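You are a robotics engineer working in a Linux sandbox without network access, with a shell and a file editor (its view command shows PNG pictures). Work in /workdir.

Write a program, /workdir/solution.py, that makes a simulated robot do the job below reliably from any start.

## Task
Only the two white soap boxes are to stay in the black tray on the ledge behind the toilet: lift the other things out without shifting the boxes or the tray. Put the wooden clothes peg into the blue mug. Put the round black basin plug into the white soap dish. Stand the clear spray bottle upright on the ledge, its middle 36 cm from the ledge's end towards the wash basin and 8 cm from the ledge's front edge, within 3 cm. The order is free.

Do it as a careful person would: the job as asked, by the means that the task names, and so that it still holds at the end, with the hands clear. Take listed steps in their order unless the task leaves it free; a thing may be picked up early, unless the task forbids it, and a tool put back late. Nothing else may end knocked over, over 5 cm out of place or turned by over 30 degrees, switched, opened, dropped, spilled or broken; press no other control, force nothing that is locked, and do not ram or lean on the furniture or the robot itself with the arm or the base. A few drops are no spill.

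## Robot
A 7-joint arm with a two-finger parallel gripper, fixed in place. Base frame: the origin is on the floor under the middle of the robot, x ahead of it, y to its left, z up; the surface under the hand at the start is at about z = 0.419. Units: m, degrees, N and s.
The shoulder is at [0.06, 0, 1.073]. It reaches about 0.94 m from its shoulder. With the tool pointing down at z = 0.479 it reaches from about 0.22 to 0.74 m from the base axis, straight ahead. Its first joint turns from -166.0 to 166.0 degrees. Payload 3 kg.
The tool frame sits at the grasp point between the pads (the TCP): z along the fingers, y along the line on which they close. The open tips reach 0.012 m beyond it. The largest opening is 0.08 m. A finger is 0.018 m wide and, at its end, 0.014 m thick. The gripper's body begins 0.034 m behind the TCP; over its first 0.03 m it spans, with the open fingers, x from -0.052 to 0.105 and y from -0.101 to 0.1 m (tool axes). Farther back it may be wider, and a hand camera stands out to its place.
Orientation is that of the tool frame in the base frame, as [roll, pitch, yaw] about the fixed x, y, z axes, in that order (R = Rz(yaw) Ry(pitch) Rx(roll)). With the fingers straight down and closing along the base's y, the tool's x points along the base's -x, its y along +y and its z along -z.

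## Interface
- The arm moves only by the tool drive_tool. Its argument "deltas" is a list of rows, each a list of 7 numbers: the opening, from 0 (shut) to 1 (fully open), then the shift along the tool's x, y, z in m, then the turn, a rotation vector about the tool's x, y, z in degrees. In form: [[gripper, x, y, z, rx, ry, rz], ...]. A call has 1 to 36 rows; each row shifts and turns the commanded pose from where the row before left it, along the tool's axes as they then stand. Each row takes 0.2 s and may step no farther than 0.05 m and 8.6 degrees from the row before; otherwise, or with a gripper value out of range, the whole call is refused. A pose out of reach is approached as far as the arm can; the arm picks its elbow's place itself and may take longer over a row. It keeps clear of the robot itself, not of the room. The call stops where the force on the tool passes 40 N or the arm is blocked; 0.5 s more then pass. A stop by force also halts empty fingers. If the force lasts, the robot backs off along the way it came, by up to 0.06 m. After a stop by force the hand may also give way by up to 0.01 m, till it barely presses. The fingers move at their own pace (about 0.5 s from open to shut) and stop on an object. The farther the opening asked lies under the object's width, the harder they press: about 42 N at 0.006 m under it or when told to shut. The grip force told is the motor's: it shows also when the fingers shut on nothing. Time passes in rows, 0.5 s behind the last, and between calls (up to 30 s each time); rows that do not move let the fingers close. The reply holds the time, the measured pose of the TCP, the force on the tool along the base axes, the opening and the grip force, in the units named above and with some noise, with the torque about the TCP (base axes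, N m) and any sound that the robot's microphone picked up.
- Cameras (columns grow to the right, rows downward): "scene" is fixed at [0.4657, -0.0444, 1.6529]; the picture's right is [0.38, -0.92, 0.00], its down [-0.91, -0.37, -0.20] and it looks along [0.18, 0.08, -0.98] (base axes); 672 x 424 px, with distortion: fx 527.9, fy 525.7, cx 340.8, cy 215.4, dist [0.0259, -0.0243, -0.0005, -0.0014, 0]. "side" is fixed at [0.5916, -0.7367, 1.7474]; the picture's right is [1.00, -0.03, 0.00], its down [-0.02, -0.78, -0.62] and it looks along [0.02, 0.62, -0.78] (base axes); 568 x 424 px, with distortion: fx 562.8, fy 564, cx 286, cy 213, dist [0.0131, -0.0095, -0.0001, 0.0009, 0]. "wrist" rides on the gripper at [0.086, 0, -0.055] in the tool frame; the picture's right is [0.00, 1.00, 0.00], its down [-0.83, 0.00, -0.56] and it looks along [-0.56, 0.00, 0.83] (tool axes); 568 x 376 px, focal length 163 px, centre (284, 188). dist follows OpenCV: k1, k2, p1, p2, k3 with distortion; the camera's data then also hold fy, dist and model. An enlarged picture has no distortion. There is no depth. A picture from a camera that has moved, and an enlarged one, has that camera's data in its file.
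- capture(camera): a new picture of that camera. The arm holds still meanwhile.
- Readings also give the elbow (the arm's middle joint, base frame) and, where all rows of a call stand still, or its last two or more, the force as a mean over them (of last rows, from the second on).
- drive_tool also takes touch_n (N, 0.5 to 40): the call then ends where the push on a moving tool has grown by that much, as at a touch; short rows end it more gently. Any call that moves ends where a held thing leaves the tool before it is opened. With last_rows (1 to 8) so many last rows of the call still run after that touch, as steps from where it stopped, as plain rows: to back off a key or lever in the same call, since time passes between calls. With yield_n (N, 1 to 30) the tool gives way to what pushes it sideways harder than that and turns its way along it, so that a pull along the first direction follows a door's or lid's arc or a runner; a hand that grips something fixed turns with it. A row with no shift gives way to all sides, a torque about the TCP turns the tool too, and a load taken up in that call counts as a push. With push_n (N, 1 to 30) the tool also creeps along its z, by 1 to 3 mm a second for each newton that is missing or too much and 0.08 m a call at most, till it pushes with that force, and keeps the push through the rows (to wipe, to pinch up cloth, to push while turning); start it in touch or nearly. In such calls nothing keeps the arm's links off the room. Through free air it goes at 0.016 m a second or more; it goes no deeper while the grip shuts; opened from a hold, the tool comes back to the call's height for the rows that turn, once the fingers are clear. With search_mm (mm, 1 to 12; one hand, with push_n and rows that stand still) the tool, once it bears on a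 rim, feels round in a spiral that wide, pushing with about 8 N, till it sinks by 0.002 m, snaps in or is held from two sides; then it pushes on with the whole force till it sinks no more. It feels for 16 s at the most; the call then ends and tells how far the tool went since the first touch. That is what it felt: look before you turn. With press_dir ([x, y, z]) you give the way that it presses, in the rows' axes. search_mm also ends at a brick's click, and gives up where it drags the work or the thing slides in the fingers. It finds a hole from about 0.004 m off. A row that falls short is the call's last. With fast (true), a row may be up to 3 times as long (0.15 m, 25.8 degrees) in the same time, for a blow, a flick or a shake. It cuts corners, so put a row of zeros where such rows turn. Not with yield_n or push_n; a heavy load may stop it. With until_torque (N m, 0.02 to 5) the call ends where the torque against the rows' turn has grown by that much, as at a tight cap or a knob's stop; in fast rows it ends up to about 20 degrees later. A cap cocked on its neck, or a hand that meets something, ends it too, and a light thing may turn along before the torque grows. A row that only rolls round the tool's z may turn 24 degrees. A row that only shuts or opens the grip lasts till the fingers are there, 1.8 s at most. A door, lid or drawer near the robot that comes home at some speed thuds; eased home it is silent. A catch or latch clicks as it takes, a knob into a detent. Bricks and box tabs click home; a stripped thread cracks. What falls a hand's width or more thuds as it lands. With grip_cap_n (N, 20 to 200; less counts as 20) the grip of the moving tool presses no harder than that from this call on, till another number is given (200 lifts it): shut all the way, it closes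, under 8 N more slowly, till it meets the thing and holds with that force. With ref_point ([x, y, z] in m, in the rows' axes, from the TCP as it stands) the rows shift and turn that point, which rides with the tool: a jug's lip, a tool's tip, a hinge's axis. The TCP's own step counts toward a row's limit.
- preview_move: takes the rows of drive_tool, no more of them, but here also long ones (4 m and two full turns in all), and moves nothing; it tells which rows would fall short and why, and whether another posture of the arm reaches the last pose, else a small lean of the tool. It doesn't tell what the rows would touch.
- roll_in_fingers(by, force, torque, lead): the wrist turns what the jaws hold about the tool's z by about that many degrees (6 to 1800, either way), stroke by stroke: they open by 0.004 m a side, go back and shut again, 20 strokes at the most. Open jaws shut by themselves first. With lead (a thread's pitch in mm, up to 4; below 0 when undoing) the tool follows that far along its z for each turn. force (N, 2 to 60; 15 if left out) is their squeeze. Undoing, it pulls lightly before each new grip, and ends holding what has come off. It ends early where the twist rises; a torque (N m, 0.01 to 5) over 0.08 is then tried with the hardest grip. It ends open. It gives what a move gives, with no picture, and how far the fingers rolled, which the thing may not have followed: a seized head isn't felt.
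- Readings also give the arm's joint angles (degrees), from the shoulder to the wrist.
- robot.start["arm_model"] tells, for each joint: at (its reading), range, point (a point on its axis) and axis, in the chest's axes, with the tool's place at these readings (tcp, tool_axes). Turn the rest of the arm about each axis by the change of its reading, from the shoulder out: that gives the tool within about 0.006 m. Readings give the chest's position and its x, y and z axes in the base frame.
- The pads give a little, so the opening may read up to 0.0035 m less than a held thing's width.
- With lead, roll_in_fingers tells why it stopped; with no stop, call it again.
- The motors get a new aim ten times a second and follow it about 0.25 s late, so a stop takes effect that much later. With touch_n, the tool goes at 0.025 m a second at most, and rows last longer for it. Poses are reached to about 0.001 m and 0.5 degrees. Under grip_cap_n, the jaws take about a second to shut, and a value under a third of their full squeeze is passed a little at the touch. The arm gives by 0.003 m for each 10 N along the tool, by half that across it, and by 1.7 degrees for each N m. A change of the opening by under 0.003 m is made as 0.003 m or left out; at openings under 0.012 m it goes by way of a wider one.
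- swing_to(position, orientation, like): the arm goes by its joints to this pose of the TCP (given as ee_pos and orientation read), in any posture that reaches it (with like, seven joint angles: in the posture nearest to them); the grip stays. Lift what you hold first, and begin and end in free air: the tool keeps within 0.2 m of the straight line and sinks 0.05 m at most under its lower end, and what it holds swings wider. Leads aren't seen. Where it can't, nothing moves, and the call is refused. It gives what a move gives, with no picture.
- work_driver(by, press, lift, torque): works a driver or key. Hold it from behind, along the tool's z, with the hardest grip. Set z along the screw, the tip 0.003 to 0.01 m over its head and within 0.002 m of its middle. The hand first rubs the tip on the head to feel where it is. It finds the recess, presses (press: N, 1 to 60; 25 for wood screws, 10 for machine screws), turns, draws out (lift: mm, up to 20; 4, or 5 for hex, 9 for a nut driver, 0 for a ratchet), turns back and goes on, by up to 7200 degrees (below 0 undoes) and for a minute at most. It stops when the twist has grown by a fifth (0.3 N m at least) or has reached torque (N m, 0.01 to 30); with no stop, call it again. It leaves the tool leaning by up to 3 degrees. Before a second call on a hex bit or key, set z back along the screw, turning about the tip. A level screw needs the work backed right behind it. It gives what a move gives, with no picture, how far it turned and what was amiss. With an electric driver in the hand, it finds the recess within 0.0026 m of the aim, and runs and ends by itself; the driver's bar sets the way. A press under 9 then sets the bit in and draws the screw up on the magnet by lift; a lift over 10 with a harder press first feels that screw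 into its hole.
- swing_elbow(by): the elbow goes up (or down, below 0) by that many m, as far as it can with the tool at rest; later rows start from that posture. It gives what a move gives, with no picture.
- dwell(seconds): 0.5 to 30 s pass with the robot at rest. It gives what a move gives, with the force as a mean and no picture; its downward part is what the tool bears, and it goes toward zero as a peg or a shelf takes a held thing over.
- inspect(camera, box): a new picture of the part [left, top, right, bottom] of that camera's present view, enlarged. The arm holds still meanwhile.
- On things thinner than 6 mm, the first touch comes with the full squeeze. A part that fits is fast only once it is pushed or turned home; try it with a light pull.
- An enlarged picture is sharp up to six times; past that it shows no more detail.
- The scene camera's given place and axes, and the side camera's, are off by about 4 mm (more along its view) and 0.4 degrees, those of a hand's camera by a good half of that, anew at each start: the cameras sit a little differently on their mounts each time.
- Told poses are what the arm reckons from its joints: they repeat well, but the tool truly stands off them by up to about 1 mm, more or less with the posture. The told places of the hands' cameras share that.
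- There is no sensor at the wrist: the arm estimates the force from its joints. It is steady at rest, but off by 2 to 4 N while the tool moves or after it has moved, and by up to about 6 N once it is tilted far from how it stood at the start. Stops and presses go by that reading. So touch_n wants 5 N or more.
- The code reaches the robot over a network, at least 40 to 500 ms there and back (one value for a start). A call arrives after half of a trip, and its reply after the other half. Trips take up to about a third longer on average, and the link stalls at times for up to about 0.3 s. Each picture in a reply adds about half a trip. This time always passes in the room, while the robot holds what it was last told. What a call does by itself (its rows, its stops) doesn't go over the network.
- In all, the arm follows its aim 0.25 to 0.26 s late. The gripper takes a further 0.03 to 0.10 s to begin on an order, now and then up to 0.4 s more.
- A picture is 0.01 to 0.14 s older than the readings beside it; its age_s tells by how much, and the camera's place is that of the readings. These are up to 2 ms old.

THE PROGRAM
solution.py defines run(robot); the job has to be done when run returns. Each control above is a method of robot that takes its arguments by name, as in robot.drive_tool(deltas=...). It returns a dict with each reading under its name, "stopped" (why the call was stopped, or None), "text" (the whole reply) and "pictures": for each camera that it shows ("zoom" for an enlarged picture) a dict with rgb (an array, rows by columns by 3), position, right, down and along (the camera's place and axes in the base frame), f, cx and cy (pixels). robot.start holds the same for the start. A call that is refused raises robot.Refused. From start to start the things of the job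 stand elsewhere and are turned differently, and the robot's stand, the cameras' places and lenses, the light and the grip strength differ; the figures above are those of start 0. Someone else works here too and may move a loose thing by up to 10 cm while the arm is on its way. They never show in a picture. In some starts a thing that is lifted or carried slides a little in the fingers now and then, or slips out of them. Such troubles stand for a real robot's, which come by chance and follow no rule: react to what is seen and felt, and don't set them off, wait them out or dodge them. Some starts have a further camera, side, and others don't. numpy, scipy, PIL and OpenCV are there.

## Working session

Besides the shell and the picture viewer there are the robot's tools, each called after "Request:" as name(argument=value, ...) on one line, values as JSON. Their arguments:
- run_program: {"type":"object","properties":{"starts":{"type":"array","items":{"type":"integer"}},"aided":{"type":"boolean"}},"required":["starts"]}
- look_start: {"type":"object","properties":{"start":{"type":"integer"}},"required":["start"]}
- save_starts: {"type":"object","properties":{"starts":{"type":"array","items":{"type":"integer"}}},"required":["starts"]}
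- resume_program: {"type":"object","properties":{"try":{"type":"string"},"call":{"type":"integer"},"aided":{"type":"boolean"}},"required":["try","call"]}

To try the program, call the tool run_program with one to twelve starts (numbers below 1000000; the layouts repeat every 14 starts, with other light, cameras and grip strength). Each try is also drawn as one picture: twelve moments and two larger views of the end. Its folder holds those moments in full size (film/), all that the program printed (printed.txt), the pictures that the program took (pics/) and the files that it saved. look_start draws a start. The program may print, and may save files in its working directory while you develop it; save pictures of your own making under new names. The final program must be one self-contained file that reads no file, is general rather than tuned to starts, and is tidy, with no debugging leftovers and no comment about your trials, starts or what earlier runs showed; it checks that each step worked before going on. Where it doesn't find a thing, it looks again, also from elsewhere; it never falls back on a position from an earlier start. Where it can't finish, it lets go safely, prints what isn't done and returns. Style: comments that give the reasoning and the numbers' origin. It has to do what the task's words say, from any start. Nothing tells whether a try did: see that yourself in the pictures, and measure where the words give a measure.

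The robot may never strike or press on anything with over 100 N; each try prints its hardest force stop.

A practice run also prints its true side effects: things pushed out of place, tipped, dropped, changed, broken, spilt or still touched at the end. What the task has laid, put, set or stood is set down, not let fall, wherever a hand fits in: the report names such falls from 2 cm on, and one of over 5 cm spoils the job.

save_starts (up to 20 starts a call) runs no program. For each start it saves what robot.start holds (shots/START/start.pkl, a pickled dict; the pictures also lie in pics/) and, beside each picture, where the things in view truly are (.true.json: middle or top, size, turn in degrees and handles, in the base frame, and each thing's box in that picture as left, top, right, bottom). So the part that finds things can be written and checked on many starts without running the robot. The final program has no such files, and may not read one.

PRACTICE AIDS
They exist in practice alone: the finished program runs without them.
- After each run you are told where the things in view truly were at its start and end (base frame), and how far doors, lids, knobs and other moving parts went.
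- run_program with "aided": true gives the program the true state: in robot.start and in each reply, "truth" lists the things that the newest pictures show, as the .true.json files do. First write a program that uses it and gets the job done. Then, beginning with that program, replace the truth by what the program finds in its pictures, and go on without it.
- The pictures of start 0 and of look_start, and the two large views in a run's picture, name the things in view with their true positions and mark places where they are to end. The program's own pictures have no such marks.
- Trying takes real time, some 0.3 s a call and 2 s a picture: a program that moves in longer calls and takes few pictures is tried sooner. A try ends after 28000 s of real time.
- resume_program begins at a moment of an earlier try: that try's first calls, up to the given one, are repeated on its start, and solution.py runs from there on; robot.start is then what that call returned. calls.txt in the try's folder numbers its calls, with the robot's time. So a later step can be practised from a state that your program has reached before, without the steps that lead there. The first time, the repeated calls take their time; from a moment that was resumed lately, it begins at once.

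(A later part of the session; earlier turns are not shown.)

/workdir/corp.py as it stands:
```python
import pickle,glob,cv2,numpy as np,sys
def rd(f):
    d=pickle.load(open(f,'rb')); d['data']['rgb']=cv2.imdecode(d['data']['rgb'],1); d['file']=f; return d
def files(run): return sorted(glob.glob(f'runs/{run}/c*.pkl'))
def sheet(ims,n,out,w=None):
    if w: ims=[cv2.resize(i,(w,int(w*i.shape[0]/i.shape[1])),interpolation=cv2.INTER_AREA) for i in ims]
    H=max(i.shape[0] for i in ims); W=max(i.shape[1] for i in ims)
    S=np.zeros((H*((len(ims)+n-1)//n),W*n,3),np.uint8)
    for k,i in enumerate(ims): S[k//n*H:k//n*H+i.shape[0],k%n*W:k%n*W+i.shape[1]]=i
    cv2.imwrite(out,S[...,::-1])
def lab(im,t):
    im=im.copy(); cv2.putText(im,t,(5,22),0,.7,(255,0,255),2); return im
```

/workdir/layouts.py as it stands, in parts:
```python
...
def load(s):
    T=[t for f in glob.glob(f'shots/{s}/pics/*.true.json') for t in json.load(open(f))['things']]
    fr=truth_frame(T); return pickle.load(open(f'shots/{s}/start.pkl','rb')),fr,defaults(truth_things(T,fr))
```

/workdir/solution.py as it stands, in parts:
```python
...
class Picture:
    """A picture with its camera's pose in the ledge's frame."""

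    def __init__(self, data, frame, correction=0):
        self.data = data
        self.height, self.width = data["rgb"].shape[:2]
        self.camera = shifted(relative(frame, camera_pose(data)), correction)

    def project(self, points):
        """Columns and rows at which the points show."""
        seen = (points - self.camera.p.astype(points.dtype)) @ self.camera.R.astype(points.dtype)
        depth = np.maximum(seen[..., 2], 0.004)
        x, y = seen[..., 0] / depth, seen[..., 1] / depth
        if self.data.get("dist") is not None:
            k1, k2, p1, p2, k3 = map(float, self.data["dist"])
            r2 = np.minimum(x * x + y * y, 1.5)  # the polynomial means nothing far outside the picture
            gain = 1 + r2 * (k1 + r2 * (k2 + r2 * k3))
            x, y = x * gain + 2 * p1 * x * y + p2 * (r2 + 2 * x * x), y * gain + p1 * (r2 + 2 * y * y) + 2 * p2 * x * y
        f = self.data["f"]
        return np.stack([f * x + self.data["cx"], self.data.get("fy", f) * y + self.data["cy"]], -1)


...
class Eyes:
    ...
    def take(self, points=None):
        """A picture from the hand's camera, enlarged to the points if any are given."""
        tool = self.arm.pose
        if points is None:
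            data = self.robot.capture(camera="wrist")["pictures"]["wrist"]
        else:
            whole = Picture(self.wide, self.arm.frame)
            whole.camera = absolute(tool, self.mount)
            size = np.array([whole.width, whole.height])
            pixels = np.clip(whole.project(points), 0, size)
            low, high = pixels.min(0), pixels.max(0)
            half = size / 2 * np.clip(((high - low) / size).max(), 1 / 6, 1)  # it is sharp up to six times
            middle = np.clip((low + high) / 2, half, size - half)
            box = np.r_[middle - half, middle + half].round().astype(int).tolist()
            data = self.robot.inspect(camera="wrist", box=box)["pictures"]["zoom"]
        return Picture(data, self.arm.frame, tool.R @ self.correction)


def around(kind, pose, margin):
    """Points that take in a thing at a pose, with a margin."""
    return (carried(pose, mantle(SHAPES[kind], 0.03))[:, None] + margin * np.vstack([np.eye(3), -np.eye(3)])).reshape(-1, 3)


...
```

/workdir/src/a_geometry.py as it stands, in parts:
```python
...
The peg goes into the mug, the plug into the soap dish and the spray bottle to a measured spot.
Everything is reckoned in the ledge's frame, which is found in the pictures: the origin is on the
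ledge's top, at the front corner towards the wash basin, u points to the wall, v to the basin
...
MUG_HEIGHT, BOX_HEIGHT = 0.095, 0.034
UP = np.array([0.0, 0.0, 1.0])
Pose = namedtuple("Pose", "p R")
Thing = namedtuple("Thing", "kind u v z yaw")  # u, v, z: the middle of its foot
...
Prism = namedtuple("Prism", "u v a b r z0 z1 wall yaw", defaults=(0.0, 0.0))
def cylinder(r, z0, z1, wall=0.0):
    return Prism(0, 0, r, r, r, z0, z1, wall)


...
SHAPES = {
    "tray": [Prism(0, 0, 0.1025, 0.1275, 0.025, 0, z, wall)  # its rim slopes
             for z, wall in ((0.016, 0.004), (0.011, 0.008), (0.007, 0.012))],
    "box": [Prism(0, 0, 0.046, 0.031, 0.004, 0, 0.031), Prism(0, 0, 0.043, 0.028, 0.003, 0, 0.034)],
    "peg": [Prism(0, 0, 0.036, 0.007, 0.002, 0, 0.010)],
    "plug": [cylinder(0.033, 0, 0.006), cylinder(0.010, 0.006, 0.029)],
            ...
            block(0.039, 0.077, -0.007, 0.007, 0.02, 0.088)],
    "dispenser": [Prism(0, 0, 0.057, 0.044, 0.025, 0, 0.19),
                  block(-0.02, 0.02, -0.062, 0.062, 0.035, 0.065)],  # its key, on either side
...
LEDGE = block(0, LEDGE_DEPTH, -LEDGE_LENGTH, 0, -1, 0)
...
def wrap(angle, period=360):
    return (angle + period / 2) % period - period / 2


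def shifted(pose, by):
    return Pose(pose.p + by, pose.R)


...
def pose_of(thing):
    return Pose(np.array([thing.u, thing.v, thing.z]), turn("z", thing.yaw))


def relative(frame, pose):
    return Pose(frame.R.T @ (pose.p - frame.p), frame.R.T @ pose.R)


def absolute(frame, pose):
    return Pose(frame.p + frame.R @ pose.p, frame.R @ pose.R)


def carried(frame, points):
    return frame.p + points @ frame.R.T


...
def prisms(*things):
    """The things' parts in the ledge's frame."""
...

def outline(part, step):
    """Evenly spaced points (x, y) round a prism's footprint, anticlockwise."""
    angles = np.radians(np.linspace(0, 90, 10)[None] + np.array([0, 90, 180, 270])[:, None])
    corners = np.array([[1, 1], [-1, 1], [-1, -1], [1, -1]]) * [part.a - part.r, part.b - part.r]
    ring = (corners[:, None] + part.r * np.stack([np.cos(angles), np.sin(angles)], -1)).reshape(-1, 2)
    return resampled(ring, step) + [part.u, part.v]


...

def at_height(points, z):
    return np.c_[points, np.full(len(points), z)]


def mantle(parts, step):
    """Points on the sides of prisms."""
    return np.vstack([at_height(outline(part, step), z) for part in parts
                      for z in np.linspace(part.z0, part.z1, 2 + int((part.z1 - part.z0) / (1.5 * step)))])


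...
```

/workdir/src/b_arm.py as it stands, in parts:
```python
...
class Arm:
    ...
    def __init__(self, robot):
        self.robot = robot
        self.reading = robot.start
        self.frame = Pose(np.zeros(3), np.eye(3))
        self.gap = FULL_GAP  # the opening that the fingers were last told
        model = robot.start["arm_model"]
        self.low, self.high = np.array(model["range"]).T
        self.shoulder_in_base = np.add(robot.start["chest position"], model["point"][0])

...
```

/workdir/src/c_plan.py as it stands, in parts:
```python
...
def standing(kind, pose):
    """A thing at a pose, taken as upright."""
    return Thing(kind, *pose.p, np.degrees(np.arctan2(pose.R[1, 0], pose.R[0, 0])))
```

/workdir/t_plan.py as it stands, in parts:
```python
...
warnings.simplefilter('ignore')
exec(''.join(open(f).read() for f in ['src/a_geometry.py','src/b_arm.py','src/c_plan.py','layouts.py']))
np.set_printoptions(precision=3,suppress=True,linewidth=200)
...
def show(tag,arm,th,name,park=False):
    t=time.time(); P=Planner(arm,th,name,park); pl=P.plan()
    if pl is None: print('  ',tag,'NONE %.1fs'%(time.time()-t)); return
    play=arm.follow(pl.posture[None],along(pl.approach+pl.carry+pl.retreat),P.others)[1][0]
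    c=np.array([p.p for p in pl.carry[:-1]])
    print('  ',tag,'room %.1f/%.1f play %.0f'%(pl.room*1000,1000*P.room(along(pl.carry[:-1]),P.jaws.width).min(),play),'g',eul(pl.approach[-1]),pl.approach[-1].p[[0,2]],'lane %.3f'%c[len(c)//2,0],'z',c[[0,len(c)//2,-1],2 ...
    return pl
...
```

```bash
cd /workdir
python - <<'EOF'
s=open('src/a_geometry.py').read()
old=s[s.index("def outline(part, step):"):s.index("def at_height(")]
new='''def footprint(part):
    """The corners (x, y) of a polygon round a prism."""
    angles = np.radians(np.linspace(0, 90, 8)[None] + np.array([0, 90, 180, 270])[:, None])
    corners = np.array([[1, 1], [-1, 1], [-1, -1], [1, -1]]) * [part.a - part.r, part.b - part.r]
    return (corners[:, None] + part.r * np.stack([np.cos(angles), np.sin(angles)], -1)).reshape(-1, 2) + [part.u, part.v]


def outline(part, step):
    """Points about a step apart round a prism's footprint."""
    ring = footprint(part)
    ring = np.vstack([ring, ring[:1]])
    way = np.r_[0, np.cumsum(np.linalg.norm(np.diff(ring, axis=0), axis=1))]
    at = np.linspace(0, way[-1], max(8, int(way[-1] / step)), endpoint=False)
    return np.stack([np.interp(at, way, column) for column in ring.T], 1)


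'''
s=s.replace(old,new)
open('src/a_geometry.py','w').write(s)
EOF
cat > src/d_see.py <<'EOF'


# ------------------------------------------------------------------------------------------------
# Seeing. A thing is found by laying the outlines that it would show over the pictures' edges.
# ------------------------------------------------------------------------------------------------

def solid(*parts):
    """The corners of the convex body round prisms."""
    return np.vstack([at_height(footprint(part), z) for part in parts for z in (part.z0, part.z1)])


def plate(profile, y0, y1):
    """The corners of a convex profile (x, z) that reaches from y0 to y1; all in mm."""
    return np.array([[x, y, z] for x, z in profile for y in (y0, y1)]) / 1000


def peg_half(side):
    plan = [(-36, 0.8), (-36, 4), (-31, 7), (36, 7), (36, 5.4), (8, 0), (-31, 0)]
    return np.array([[x, side * y, z] for x, y in plan for z in (0, 10)]) / 1000


# A patch of a picture: convex bodies that together show more (sign 1) or less (-1) of a channel
# than what is round them, or just differ from it (0). Its outline is sampled at count points. Each
# patch may hide those listed after it.
Patch = namedtuple("Patch", "channel sign count bodies")
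LIGHT, WARM = 0, 1  # brightness, and red less blue

LOOKS = {
    "ledge": [Patch(LIGHT, -1, 200, [solid(LEDGE._replace(z0=-0.02))])],
    "tray": [Patch(LIGHT, 0, 90, [solid(SHAPES["tray"][0]._replace(z0=0.013))])],
    "box": [Patch(LIGHT, 1, 60, [solid(*SHAPES["box"])])],
    "dish": [Patch(LIGHT, 1, 70, [solid(Prism(0, 0, 0.0625, 0.045, 0.022, 0.021, 0.024),
                                        Prism(0, 0, 0.054, 0.037, 0.018, 0, 0.001))])],
    "peg": [Patch(WARM, 1, 110, [peg_half(1), peg_half(-1)])],
    "plug": [Patch(LIGHT, 0, 25, [solid(cylinder(0.010, 0.021, 0.028))]),
             Patch(LIGHT, 0, 60, [solid(cylinder(0.033, 0, 0.006))])],
    "mug": [Patch(WARM, 1, 40, [solid(cylinder(0.0375, MUG_HEIGHT, MUG_HEIGHT))]),
            Patch(WARM, -1, 100, [solid(cylinder(0.039, 0, MUG_HEIGHT)),
                                  plate([(39, 86), (62, 86), (76, 70), (76, 50), (60, 25), (39, 20)], -7, 7)])],
    "bottle": [Patch(LIGHT, 1, 140, [plate([(-28, 183), (-22, 178), (-10, 178), (0, 188), (24, 192), (24, 205), (-15, 205)], -9, 9),
                                     plate([(24, 193), (37, 194), (37, 203), (24, 204)], -5, 5),
                                     plate([(18, 188), (18, 170), (26, 170), (26, 188)], -5, 5),
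                                     plate([(18, 170), (29, 154), (33, 155), (26, 170)], -5, 5),
                                     solid(cylinder(0.008, 0.164, 0.188)), solid(cylinder(0.0145, 0.148, 0.164))]),
               Patch(LIGHT, 0, 50, [solid(cylinder(0.024, 0, 0.123), cylinder(0.014, 0.147, 0.148))])],
    "dispenser": [Patch(LIGHT, 1, 40, [solid(Prism(0, 0, 0.045, 0.032, 0.02, 0.189, 0.189))]),
                  Patch(LIGHT, -1, 40, [solid(Prism(0, 0, 0.057, 0.044, 0.03, 0.175, 0.187))]),
                  Patch(LIGHT, 0, 40, [solid(Prism(0, 0, 0.055, 0.042, 0.03, 0, 0.18))])],
}


def pads(gap):
    """The black pads on the fingertips, in the tool's axes."""
    return [plate(list(product((-9, 9), (-7, 12))), side * 500 * gap, side * (500 * gap + 9.5)) for side in (-1, 1)]


def camera_pose(data):
    return Pose(np.array(data["position"]), np.array([data["right"], data["down"], data["along"]]).T)


class Picture:
    """A picture with its camera's pose in the ledge's frame."""

    def __init__(self, data, camera, balance=1):
        self.data, self.camera = data, camera
        rgb = data["rgb"].astype(np.float32)
        self.channels = rgb.mean(2), rgb[..., 0] - np.float32(balance) * rgb[..., 2]
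        self.hidden = np.zeros(rgb.shape[:2], np.uint8)
        self.fields = {}

    def project(self, points):
        """Columns and rows at which the points show."""
        seen = (np.float32(points) - np.float32(self.camera.p)) @ np.float32(self.camera.R)
        depth = np.maximum(seen[..., 2], 0.004)
        x, y = seen[..., 0] / depth, seen[..., 1] / depth
        if self.data.get("dist") is not None:
            k1, k2, p1, p2, k3 = map(float, self.data["dist"])
            r2 = np.minimum(x * x + y * y, 1.5)  # the polynomial means nothing far outside the picture
            gain = 1 + r2 * (k1 + r2 * (k2 + r2 * k3))
            x, y = x * gain + 2 * p1 * x * y + p2 * (r2 + 2 * x * x), y * gain + p1 * (r2 + 2 * y * y) + 2 * p2 * x * y
        f, cx, cy = (float(self.data[key]) for key in ("f", "cx", "cy"))
        return np.stack([f * x + cx, float(self.data.get("fy", f)) * y + cy], -1)

    def hide(self, bodies):
        """Leave out of account what convex bodies cover, with their own edges."""
        for body in bodies:
            ring = cv2.convexHull(self.project(body).round().astype(np.int32))
            cv2.fillConvexPoly(self.hidden, ring, 1)
            cv2.polylines(self.hidden, [ring], True, 1, 5)
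        self.fields = {}

    def edges(self, channel, sigma):
        """The gradient after a blur, scaled so that every clear edge has a crest of nearly 1, in sun
        or shade. An edge counts half at 3 grey levels plus 8 % of the brightness: the grain, and the
        pattern of the stone."""
        if (channel, sigma) not in self.fields:
            light, image = (cv2.GaussianBlur(self.channels[c], (0, 0), sigma) for c in (LIGHT, channel))
            gradient = np.stack(np.gradient(image)[::-1], -1) * np.float32(np.sqrt(2 * np.pi * (sigma ** 2 + 1)))
            crest = cv2.dilate(np.linalg.norm(gradient, axis=2), np.ones((2 * int(1.5 * sigma + 1) + 1,) * 2, np.uint8))
            gradient /= (crest + 3 + 0.08 * light)[..., None]
            gradient[self.hidden > 0] = np.nan
            self.fields[channel, sigma] = gradient
        return self.fields[channel, sigma]

    def outlines(self, patches, pose):
        """For each patch at a pose: points in space along its outline, and its normals in the picture."""
        rings = []
        for patch in patches:
            own = []
            for body in patch.bodies:
                body = carried(pose, body)
                pixels = self.project(body)
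                order = cv2.convexHull(pixels, returnPoints=False)[:, 0]
                order = np.r_[order, order[0]]
                steps = np.diff(pixels[order], axis=0)
                lengths = np.linalg.norm(steps, axis=1) + 1e-6
                own.append((body[order], pixels[order[:-1]], lengths, steps[:, ::-1] * [1, -1] / lengths[:, None]))
            # Sides that run far out of the picture get no more points than the picture is wide.
            ways = [np.r_[0, np.cumsum(np.minimum(lengths, self.hidden.shape[1]))] for _, _, lengths, _ in own]
            spacing = sum(way[-1] for way in ways) / patch.count
            points, normals = [], []
            for (corners, _, _, outward), way in zip(own, ways):
                at = np.arange(spacing / 2, way[-1], spacing)
                points.append(np.stack([np.interp(at, way, column) for column in corners.T], 1))
                normals.append(outward[np.searchsorted(way, at) - 1])
            points, normals = np.vstack(points), np.vstack(normals)
            rings += own
            # An outline shows where the pixel beside it lies in none of the bodies.
            beside = self.project(points) + normals
            shown = np.all([(beside @ outward.T > (pixels * outward).sum(1)).any(1) for _, pixels, _, outward in rings], 0)
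            yield patch, points[shown], np.float32(normals[shown])


def match(pictures, patches, pose, places, turns, blur):
    """How well the outlines fit, from about 0 (by chance) to 1, when they are turned from the pose
    by each of the turns and brought to each of the places. blur is in m at the thing."""
    total, seen = np.zeros(len(places)), np.zeros(len(places))
    middle = carried(pose, patches[0].bodies[0].mean(0))
    for picture in pictures:
        depth = max(0.03, (middle - picture.camera.p) @ picture.camera.R[:, 2])
        sigma = max(0.7, 1.5 ** round(np.log(blur * picture.data["f"] / depth) / np.log(1.5)))
        for patch, points, normals in picture.outlines(patches, pose):
            if not len(points):
                continue
            pixels = picture.project(np.float32(places)[:, None] + np.float32(points - pose.p) @ np.float32(turns).swapaxes(-1, -2))
            field = cv2.remap(picture.edges(patch.channel, sigma), pixels, None, cv2.INTER_LINEAR, borderValue=(np.nan,) * 2)
            across = field[..., 0] * normals[:, 0] + field[..., 1] * normals[:, 1]
            lengthwise = field[..., 0] * normals[:, 1] - field[..., 1] * normals[:, 0]
            fits = -patch.sign * across if patch.sign else np.abs(across) - np.abs(lengthwise)
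            total += np.nansum(fits, 1)
            seen += np.isfinite(fits).sum(1)
    # A small part of an outline fits easily, so it doesn't count in full.
    return total / np.maximum(seen, 0.4 * sum(patch.count for patch in patches))


def fit(pictures, patches, pose, shifts, twists, blurs):
    """The best fit near a pose and its score, by the cross-entropy method: draw poses, keep the best
    tenth and draw again like those, while the blur is lessened. shifts and twists are the ways in
    which the pose is in doubt, each as long as that doubt."""
    ways = np.array([np.r_[shift, 0, 0, 0] for shift in shifts] + [np.r_[0, 0, 0, twist] for twist in twists])
    chance = np.random.default_rng(0)
    for blur in np.geomspace(*blurs, 8):
        draws = chance.standard_normal((120, len(ways)))
        draws = np.vstack([0 * draws[:1], draws, -draws])
        steps = draws @ ways
        scores = match(pictures, patches, pose, pose.p + steps[:, :3], Rotation.from_rotvec(steps[:, 3:], degrees=True).as_matrix(), blur)
        best = draws[np.argsort(-scores)[:24]]
        step = best.mean(0) @ ways
        pose = Pose(pose.p + step[:3], Rotation.from_rotvec(step[3:], degrees=True).as_matrix() @ pose.R)
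        ways = np.linalg.cholesky(0.8 * best.T @ best / len(best) + 0.15 * np.eye(len(ways))).T @ ways
    return scores.max(), pose


FLAT = np.eye(3)[:2]


def on_level(pictures, thing, doubt, blurs):
    """Fit a thing that stands on its ground; doubt is in m, with a degree for each mm."""
    score, pose = fit(pictures, LOOKS[thing.kind], pose_of(thing), doubt * FLAT,
                      [] if thing.kind == "plug" else [1000 * doubt * UP], blurs)
    return score, standing(thing.kind, pose)


class Eyes:
    def __init__(self, robot, arm):
        self.robot, self.arm = robot, arm
        self.wide = robot.start["pictures"]["wrist"]
        self.mount = relative(arm.pose, camera_pose(self.wide))
        # Most of the room is grey, which tells the camera's colour cast.
        self.balance = np.median((self.wide["rgb"][..., 0] + 1.0) / (self.wide["rgb"][..., 2] + 1.0))

    def take(self, points=None):
        """A picture from the hand's camera, enlarged to the points if any are given."""
        camera = absolute(self.arm.pose, self.mount)
        if points is None:
            data = self.robot.capture(camera="wrist")["pictures"]["wrist"]
        else:
            size = np.array(self.wide["rgb"].shape[1::-1])
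            pixels = np.clip(Picture(self.wide, camera).project(points), 0, size)
            low, high = pixels.min(0), pixels.max(0)
            half = size / 2 * np.clip(((high - low) / size).max(), 1 / 6, 1)  # it is sharp up to six times
            middle = np.clip((low + high) / 2, half, size - half)
            box = np.r_[middle - half, middle + half].round().astype(int).tolist()
            data = self.robot.inspect(camera="wrist", box=box)["pictures"]["zoom"]
        return Picture(data, camera, self.balance)


def around(kind, pose, margin):
    """Points that take in a thing at a pose, with a margin."""
    return (carried(pose, mantle(SHAPES[kind], 0.03))[:, None] + margin * np.vstack([np.eye(3), -np.eye(3)])).reshape(-1, 3)
EOF
cat > pc.py <<'EOF'
# perception test helpers
import glob,pickle,os,time,warnings
exec(''.join(open(f).read() for f in sorted(glob.glob('src/*.py'))))
from corp import rd,files,sheet,lab
np.set_printoptions(precision=2,suppress=True,linewidth=200)
RUNS=[os.path.basename(d) for d in sorted(glob.glob('runs/01[3-9]_*')+glob.glob('runs/0[2-9]?_*')) if os.path.exists(d+'/start.pkl')]
def start(run): return pickle.load(open(f'runs/{run}/start.pkl','rb'))
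def tool_of(d):
    r=d['reading']; return relative(Pose(*d['tframe']),Pose(np.array(r['ee_pos']),Rotation.from_euler('xyz',r['orientation'],degrees=True).as_matrix()))
def bal(run):
    w=start(run)['pictures']['wrist']['rgb']; return np.median((w[...,0]+1.)/(w[...,2]+1.))
def pic(d,corr=np.zeros(3),b=1,rot=np.eye(3)):
    cam=relative(Pose(*d['tframe']),camera_pose(d['data'])); t=tool_of(d)
    return Picture(d['data'],Pose(cam.p+t.R@corr,t.R@rot@t.R.T@cam.R),b)
def truth(d): return {k:Thing(*v) for k,v in d['now'].items()}
def draw(p,items,scale=2,gain=1.):
    im=cv2.resize(np.clip(255*(p.data['rgb']/255.)**(1/gain),0,255).astype(np.uint8),None,fx=scale,fy=scale,interpolation=cv2.INTER_CUBIC)
    for patches,pose in items:
        for k,(patch,pts,n) in enumerate(p.outlines(patches,pose)):
            for x in p.project(pts):
                if np.abs(x).max()<5000: cv2.circle(im,tuple(int(round(v)) for v in (x+.5)*scale-.5),1,[(255,0,0),(0,255,0),(0,200,255)][k],-1)
    return im
def dense(patches,k=3): return [p._replace(count=p.count*k) for p in patches]
EOF
cat > t1.py <<'EOF'
from pc import *
ims=[]
for run in RUNS[:6]:
    for f in files(run)[:3:2]:
        d=rd(f); p=pic(d); t=tool_of(d); P=[Patch(LIGHT,-1,160,pads(d['reading']['width']))]
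        s,pose=fit([p],P,t,.004*np.eye(3),[],(.002,.0003)); print(run,d['tag'],round(s,2),-1000*relative(t,pose).p)
        im=draw(p,[(P,pose)],2,1.6); ims.append(im[100:500])
sheet(ims[:8],2,'v/a.png',w=1000)
EOF
python t1.py
```

```text
013_start29 pads 0.37 [ 1.99  1.03 -6.31]
013_start29 pads 0.4 [ 3.37  1.74 -5.78]
013_start32 pads 0.32 [ 0.77  1.12 -0.24]
013_start32 pads 0.38 [-0.86  0.06 -5.4 ]
013_start33 pads 0.37 [-1.37  1.13  4.4 ]
013_start33 pads 0.41 [-1.56  2.34 -0.43]
013_start34 pads 0.36 [-1.75 -1.85  4.54]
013_start34 pads 0.39 [-1.83 -3.28  0.85]
013_start35 pads 0.36 [-1.19  1.97  4.94]
013_start35 pads 0.4 [-2.9   1.25 -0.21]
013_start36 pads 0.39 [ 0.94  2.13 -4.95]
013_start36 pads 0.41 [ 0.35  0.89 -5.29]
```

View /workdir/v/a.png

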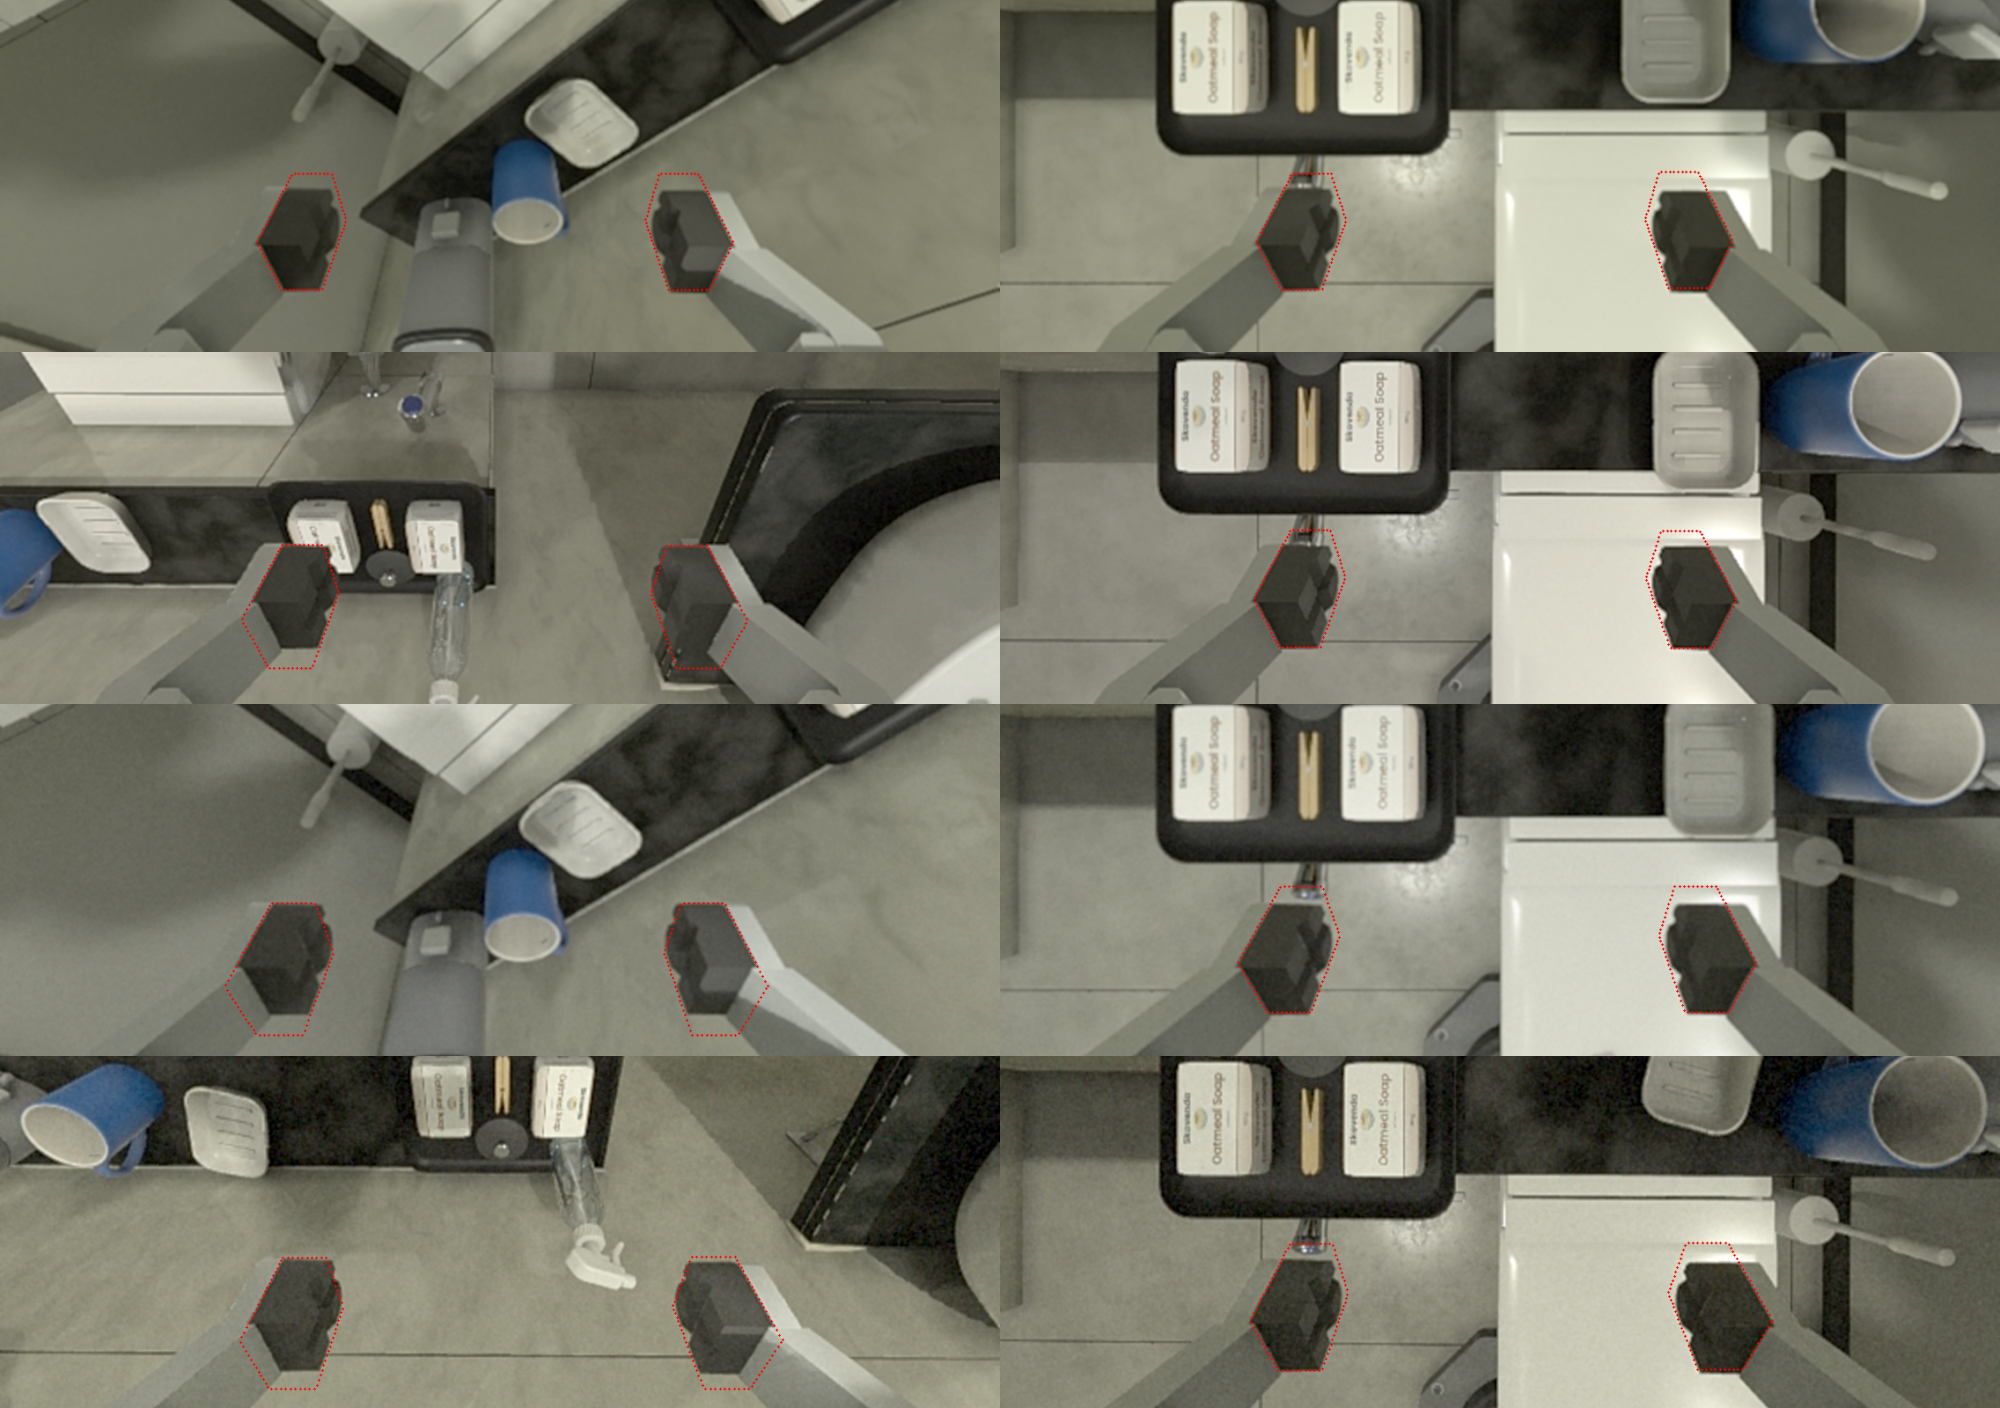

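```bash
cd /workdir && cat > t1.py <<'EOF'
from pc import *
ims=[]
for run in RUNS[:3]:
    d=rd(files(run)[2]); p=pic(d); t=tool_of(d)
    print(d['data']['f'],d['data']['cx'],d['data']['cy'],d['reading']['width'], relative(t,p.camera).p*1000, Rotation.from_matrix(relative(t,p.camera).R).as_euler('xyz',degrees=True))
    im=draw(p,[],6,1.9)
    for side in (-1,1):
        c=p.project(carried(t,np.array([[0,side*.047,0]])))[0]*6; x,y=c.astype(int)
        ims.append(im[y-290:y+290,x-320:x+320])
sheet(ims[0::2]+ims[1::2],3,'v/a.png')
EOF
python t1.py
```

```text
246.3 283.2 91.2 0.08 [ 85.25  -0.47 -55.92] [-34.3    0.06  90.2 ]
241.2 281.8 97.2 0.08 [ 86.61  -0.   -54.67] [-34.25  -0.04  89.8 ]
245.6 287.0 92.1 0.08 [ 86.08  -0.5  -55.  ] [-34.28  -0.02  90.06]
```

View /workdir/v/a.png

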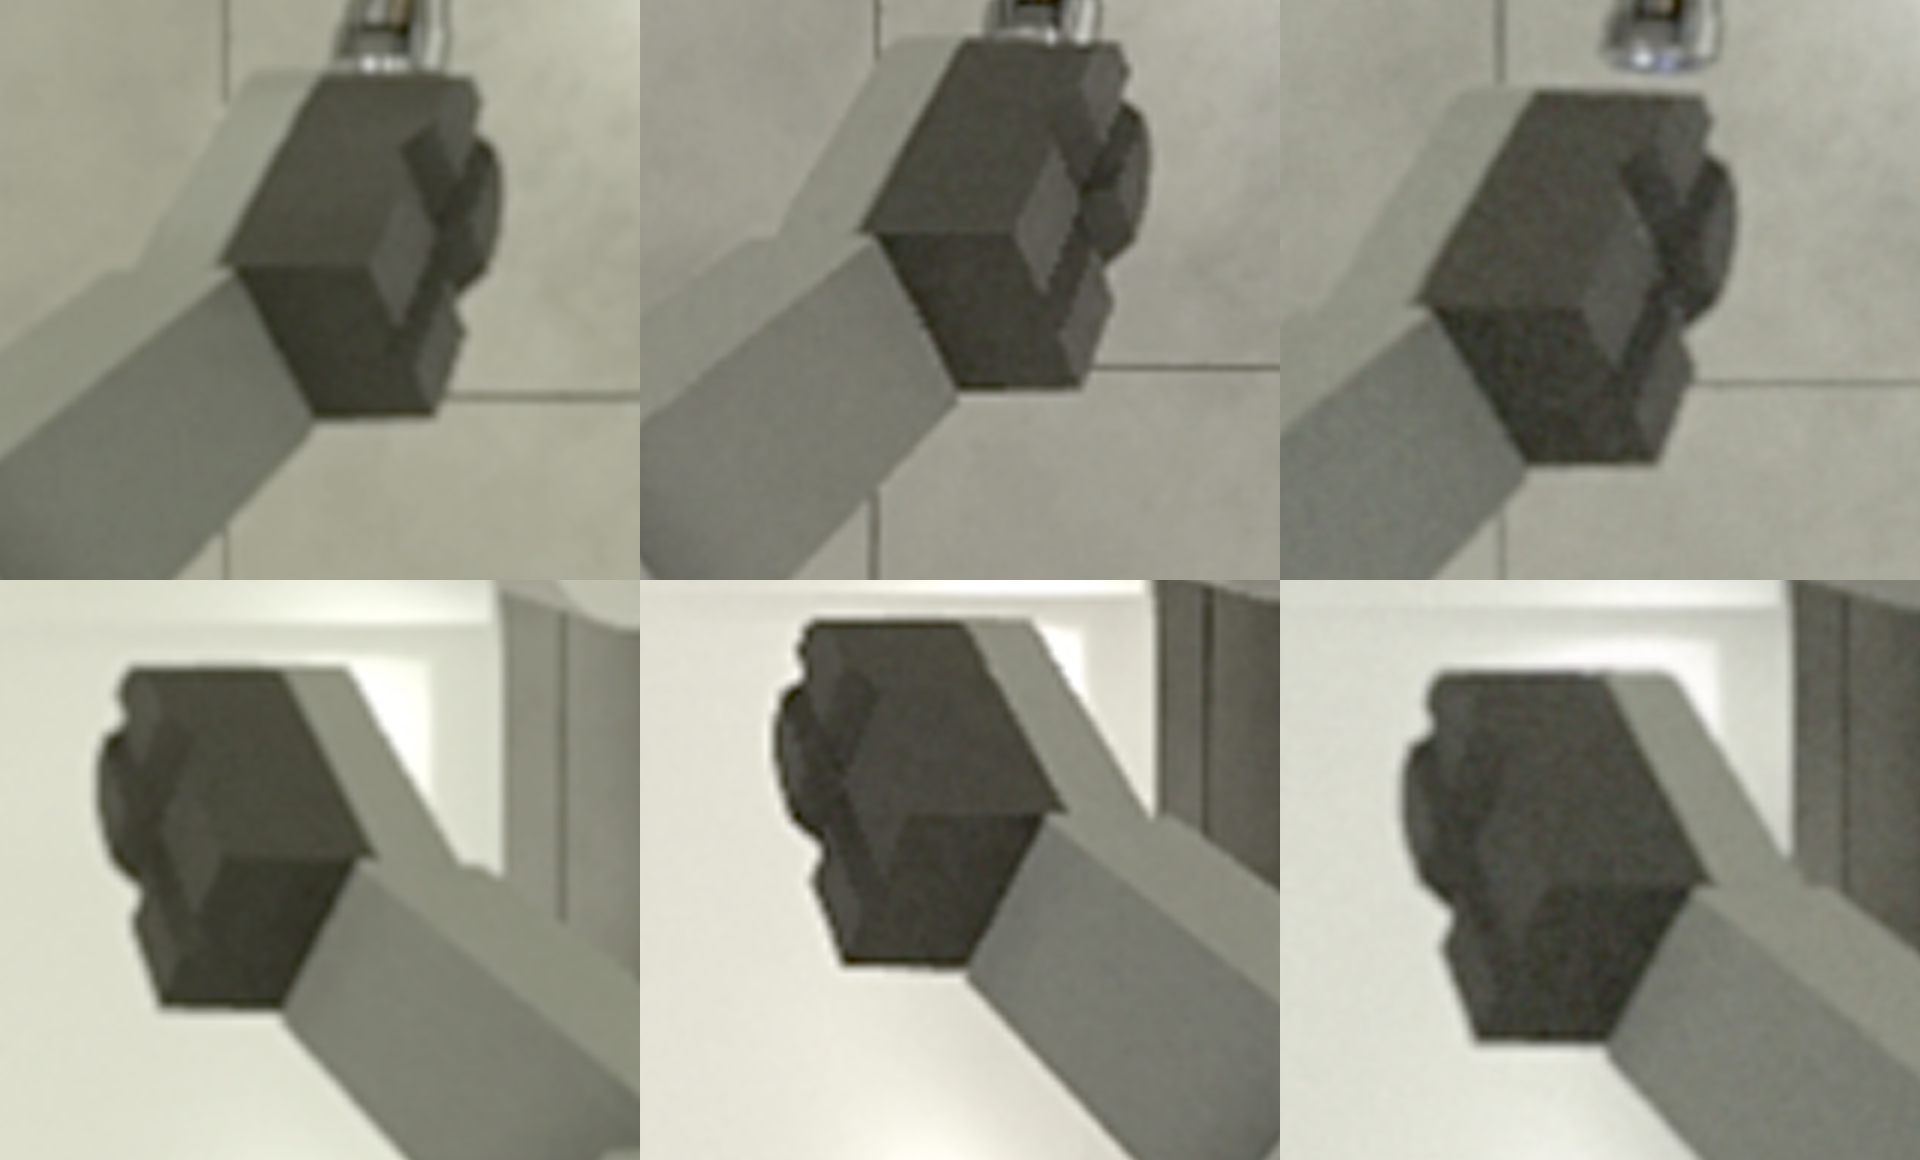

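```bash
cd /workdir && cat >> pc.py <<'EOF'
from scipy.optimize import minimize
I3=np.eye(3)[None]
def sc(ps,P,pose,blur): return match(ps,P,pose,pose.p[None],I3,blur)[0]
def tune(make,x0,cases,blur,step=.5,rounds=3,free=None):
    """coordinate search; cases = [(pictures,pose)]"""
    x=np.array(x0,float); F=lambda x: np.mean([sc(ps,dense(make(*x),2),pose,blur) for ps,pose in cases]); best=F(x)
    for r in range(rounds):
        for i in (range(len(x)) if free is None else free):
            for sg in (1,-1):
                moved=False
                while True:
                    y=x.copy(); y[i]+=sg*step; f=F(y)
                    if f<=best: break
                    x,best,moved=y,f,True
                if moved: break
        step/=2
    return x,best
EOF
cat > t1.py <<'EOF'
from pc import *
def make(z0,z1,t,h,y0,c):
    return [Patch(LIGHT,-1,160,[plate([(-h,z0),(h,z0),(h,z1),(-h+c,z1),(-h,z1-c)],s*(40+y0),s*(40+t)) for s in (-1,1)])]
ds=[rd(files(r)[2]) for r in RUNS]; ps=[pic(d) for d in ds]; ts=[tool_of(d) for d in ds]
x=[-5,9,9.5,8.5,0,2]
for it in range(4):
    offs=np.array([relative(t,fit([p],make(*x),t,.003*np.eye(3),[],(.002,.0003))[1]).p for p,t in zip(ps,ts)])
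    m=offs.mean(0); print('mean',1000*m,'sd',1000*offs.std(0))
    x,b=tune(make,x,[([p],shifted(t,t.R@(o-m*[.7,0,.7]))) for p,t,o in zip(ps,ts,offs)],.0006 if it<2 else .0003); print(x,b)
print(-offs*1000)
ims=[draw(p,[(make(*x),shifted(t,t.R@o))],4,1.6)[300:900,600:1700] for p,t,o in zip(ps,ts,offs)]
sheet(ims[:2],2,'v/a.png',w=900)
EOF
python t1.py
```

```text
mean [ 0.73 -0.41  0.25] sd [1.82 1.78 3.3 ]
[-5.12  9.62  9.5   8.75  0.12  1.75] 0.6679047441482544
mean [ 0.31 -0.42  0.06] sd [1.78 1.77 3.28]
[-5.    9.88  9.62  8.75  0.25  1.75] 0.6684927845001221
mean [ 0.09 -0.43  0.03] sd [1.79 1.78 3.3 ]
[-4.88  9.88  9.62  8.88  0.38  1.38] 0.563017168045044
mean [-0.   -0.43 -0.02] sd [1.77 1.79 3.29]
[-4.75  9.5   9.5   9.25  0.62  0.75] 0.5869652080535889
[[ 3.8   1.76 -3.81]
 [-0.53  0.08 -3.33]
 [-1.02  2.35  1.67]
 [-1.4  -3.24  2.84]
 [-2.47  1.33  1.97]
 [ 0.74  0.92 -3.27]
 [-0.77 -2.37  1.18]
 [ 1.96 -0.01 -3.72]
 [ 1.02  2.13  0.15]
 [-1.31  1.36  6.48]]
```

View /workdir/v/a.png

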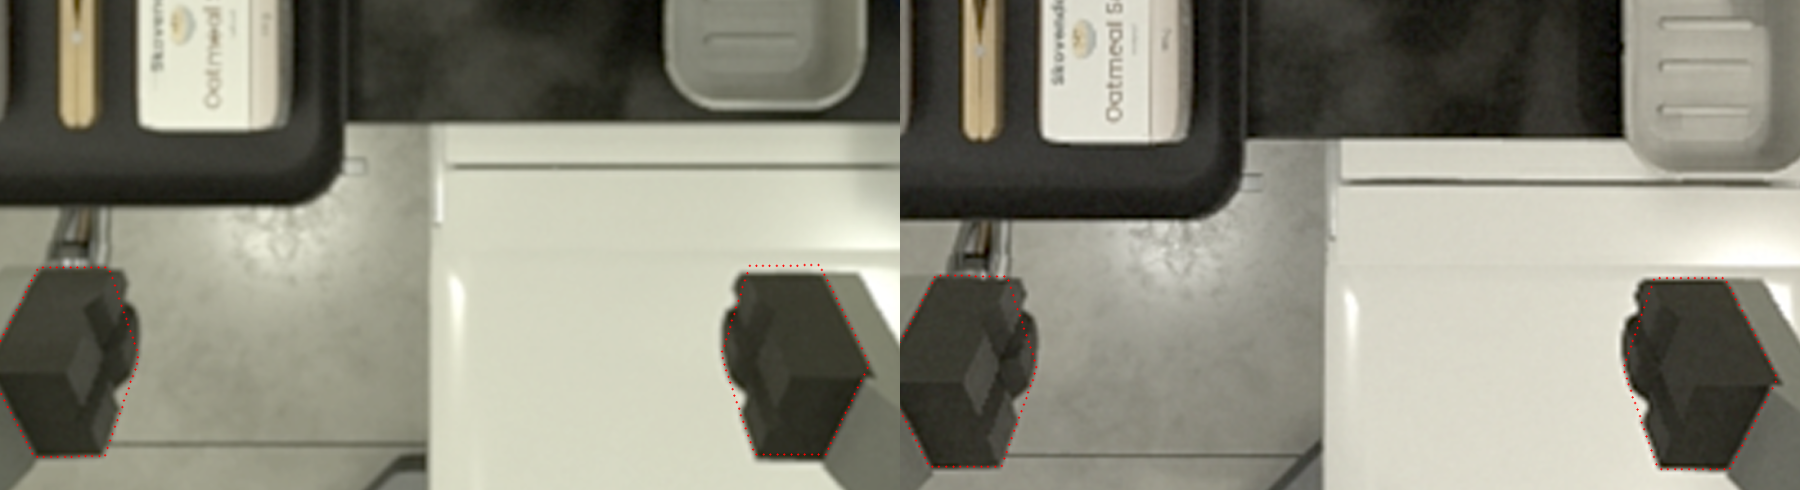

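```bash
cd /workdir && python - <<'EOF'
s=open('src/d_see.py').read()
old=s[s.index("def pads(gap):"):s.index("def camera_pose(")]
s=s.replace(old,'''# The black pads on the open fingers, in the tool's axes.
PADS = [Patch(LIGHT, -1, 160, [plate([(-9, -4.8), (9, -4.8), (9, 9.5), (-8, 9.5), (-9, 8.5)], side * 40.4, side * 49.5)
                               for side in (-1, 1)])]


''')
open('src/d_see.py','w').write(s)
s=open('pc.py').read()
old=s[s.index("def pic("):s.index("def truth(")]
s=s.replace(old,'''ID=Pose(np.zeros(3),np.eye(3))
def pic(d,corr=ID,b=1): return Picture(d['data'],absolute(relative(Pose(*d['tframe']),camera_pose(d['data'])),corr),b)
def calib(run):
    d=[d for d in map(rd,files(run)[:4]) if d['tag']=='pads'][-1]; p=pic(d); t=tool_of(d)
    s,seen=fit([p],PADS,t,.003*np.eye(3),[.3*p.camera.R[:,2]],(.002,.0003))
    return s,relative(p.camera,absolute(t,relative(seen,p.camera)))
def corpus(want):
    """want(d)->bool; yields run,d,picture"""
    for run in RUNS:
        c=calib(run)[1]; b=bal(run)
        for f in files(run):
            d=pickle.load(open(f,'rb')); d['file']=f
            if want(d): d['data']['rgb']=cv2.imdecode(d['data']['rgb'],1); yield run,d,pic(d,c,b)
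def surveys(run):
    c=calib(run)[1]; b=bal(run); ds=[d for d in map(rd,files(run)) if d['tag']=='']
    return [(ds[i+3],[pic(d,c,b) for d in ds[i:i+4]]) for i in range(0,len(ds)-3,4)]
''')
open('pc.py','w').write(s)
EOF
cat > t1.py <<'EOF'
from pc import *
E={}
for run in RUNS:
    s,c=calib(run); print(run,round(s,2),c.p*1000,Rotation.from_matrix(c.R).as_rotvec(degrees=True))
    d,ps=surveys(run)[0]; T=defaults=truth(d)
    for k,t in T.items():
        s,f=on_level(ps,t,.004,(.003,.0007)); E.setdefault(k,[]).append([s,1000*(f.u-t.u),1000*(f.v-t.v),wrap(f.yaw-t.yaw)])
    s,f=fit(ps,LOOKS['ledge'],ID,.004*FLAT,[.5*UP],(.003,.0007)); f=standing('l',f); E.setdefault('ledge',[]).append([s,1000*f.u,1000*f.v,f.yaw])
    if run==RUNS[1]: sheet([draw(p,[(LOOKS[t.kind],pose_of(t)) for t in T.values()]+[(LOOKS['ledge'],ID)],2,1.5) for p in ps],2,'v/a.png',w=1000)
for k,e in E.items(): e=np.array(e); print(k,len(e),'min score %.2f'%e[:,0].min(),'mean',e.mean(0),'sd',e.std(0))
EOF
time python t1.py
```

```text
013_start29 0.61 [ 1.32 -1.14 -5.12] [ 0.   -0.   -0.55]
013_start32 0.59 [ 0.05  2.45 -2.26] [ 0.   -0.   -0.05]
013_start33 0.63 [2.35 0.06 2.17] [ 0.    0.   -0.01]
013_start34 0.61 [-3.7  -0.44  3.25] [ 0.    0.   -0.49]
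013_start35 0.61 [1.25 1.07 3.14] [ 0.   -0.   -0.08]
013_start36 0.62 [ 0.95  1.28 -2.94] [-0.   -0.    0.07]
013_start37 0.57 [-2.51  0.17  1.49] [-0.    0.   -0.11]
013_start38 0.6 [-0.3   0.46 -4.02] [ 0.   -0.   -0.34]
013_start39 0.6 [ 2.07 -0.82 -0.28] [-0.   -0.   -0.04]
013_start41 0.54 [ 1.66 -2.55  6.25] [0.   0.   0.32]
peg 10 min score 0.43 mean [ 0.51  0.94  0.43 -0.7 ] sd [0.04 0.75 0.91 0.25]
mug 10 min score 0.35 mean [ 0.42  0.96 -0.7   1.37] sd [0.06 0.86 0.54 1.13]
bottle 10 min score 0.40 mean [ 0.44  1.19  1.92 -0.16] sd [0.02 0.85 0.92 0.3 ]
plug 10 min score 0.35 mean [0.37 1.02 0.64 0.  ] sd [0.02 0.87 0.89 0.  ]
dish 10 min score 0.51 mean [0.66 0.41 0.75 0.12] sd [0.06 0.63 0.83 0.28]
box2 10 min score 0.54 mean [0.58 0.73 0.11 0.13] sd [0.02 0.64 0.94 0.2 ]
dispenser 10 min score 0.20 mean [ 0.23 -1.18 -0.21 11.05] sd [0.02 2.46 2.24 7.26]
tray 10 min score 0.40 mean [ 0.45  1.19  2.66 -0.14] sd [0.03 0.83 1.32 0.2 ]
box1 10 min score 0.57 mean [0.63 0.56 2.17 0.05] sd [0.03 0.78 2.27 0.22]
ledge 10 min score 0.30 mean [ 0.33  3.07  3.88 -0.47] sd [0.03 2.72 1.37 0.36]
real	0m13.738s
user	0m13.399s
sys	0m0.379s
```

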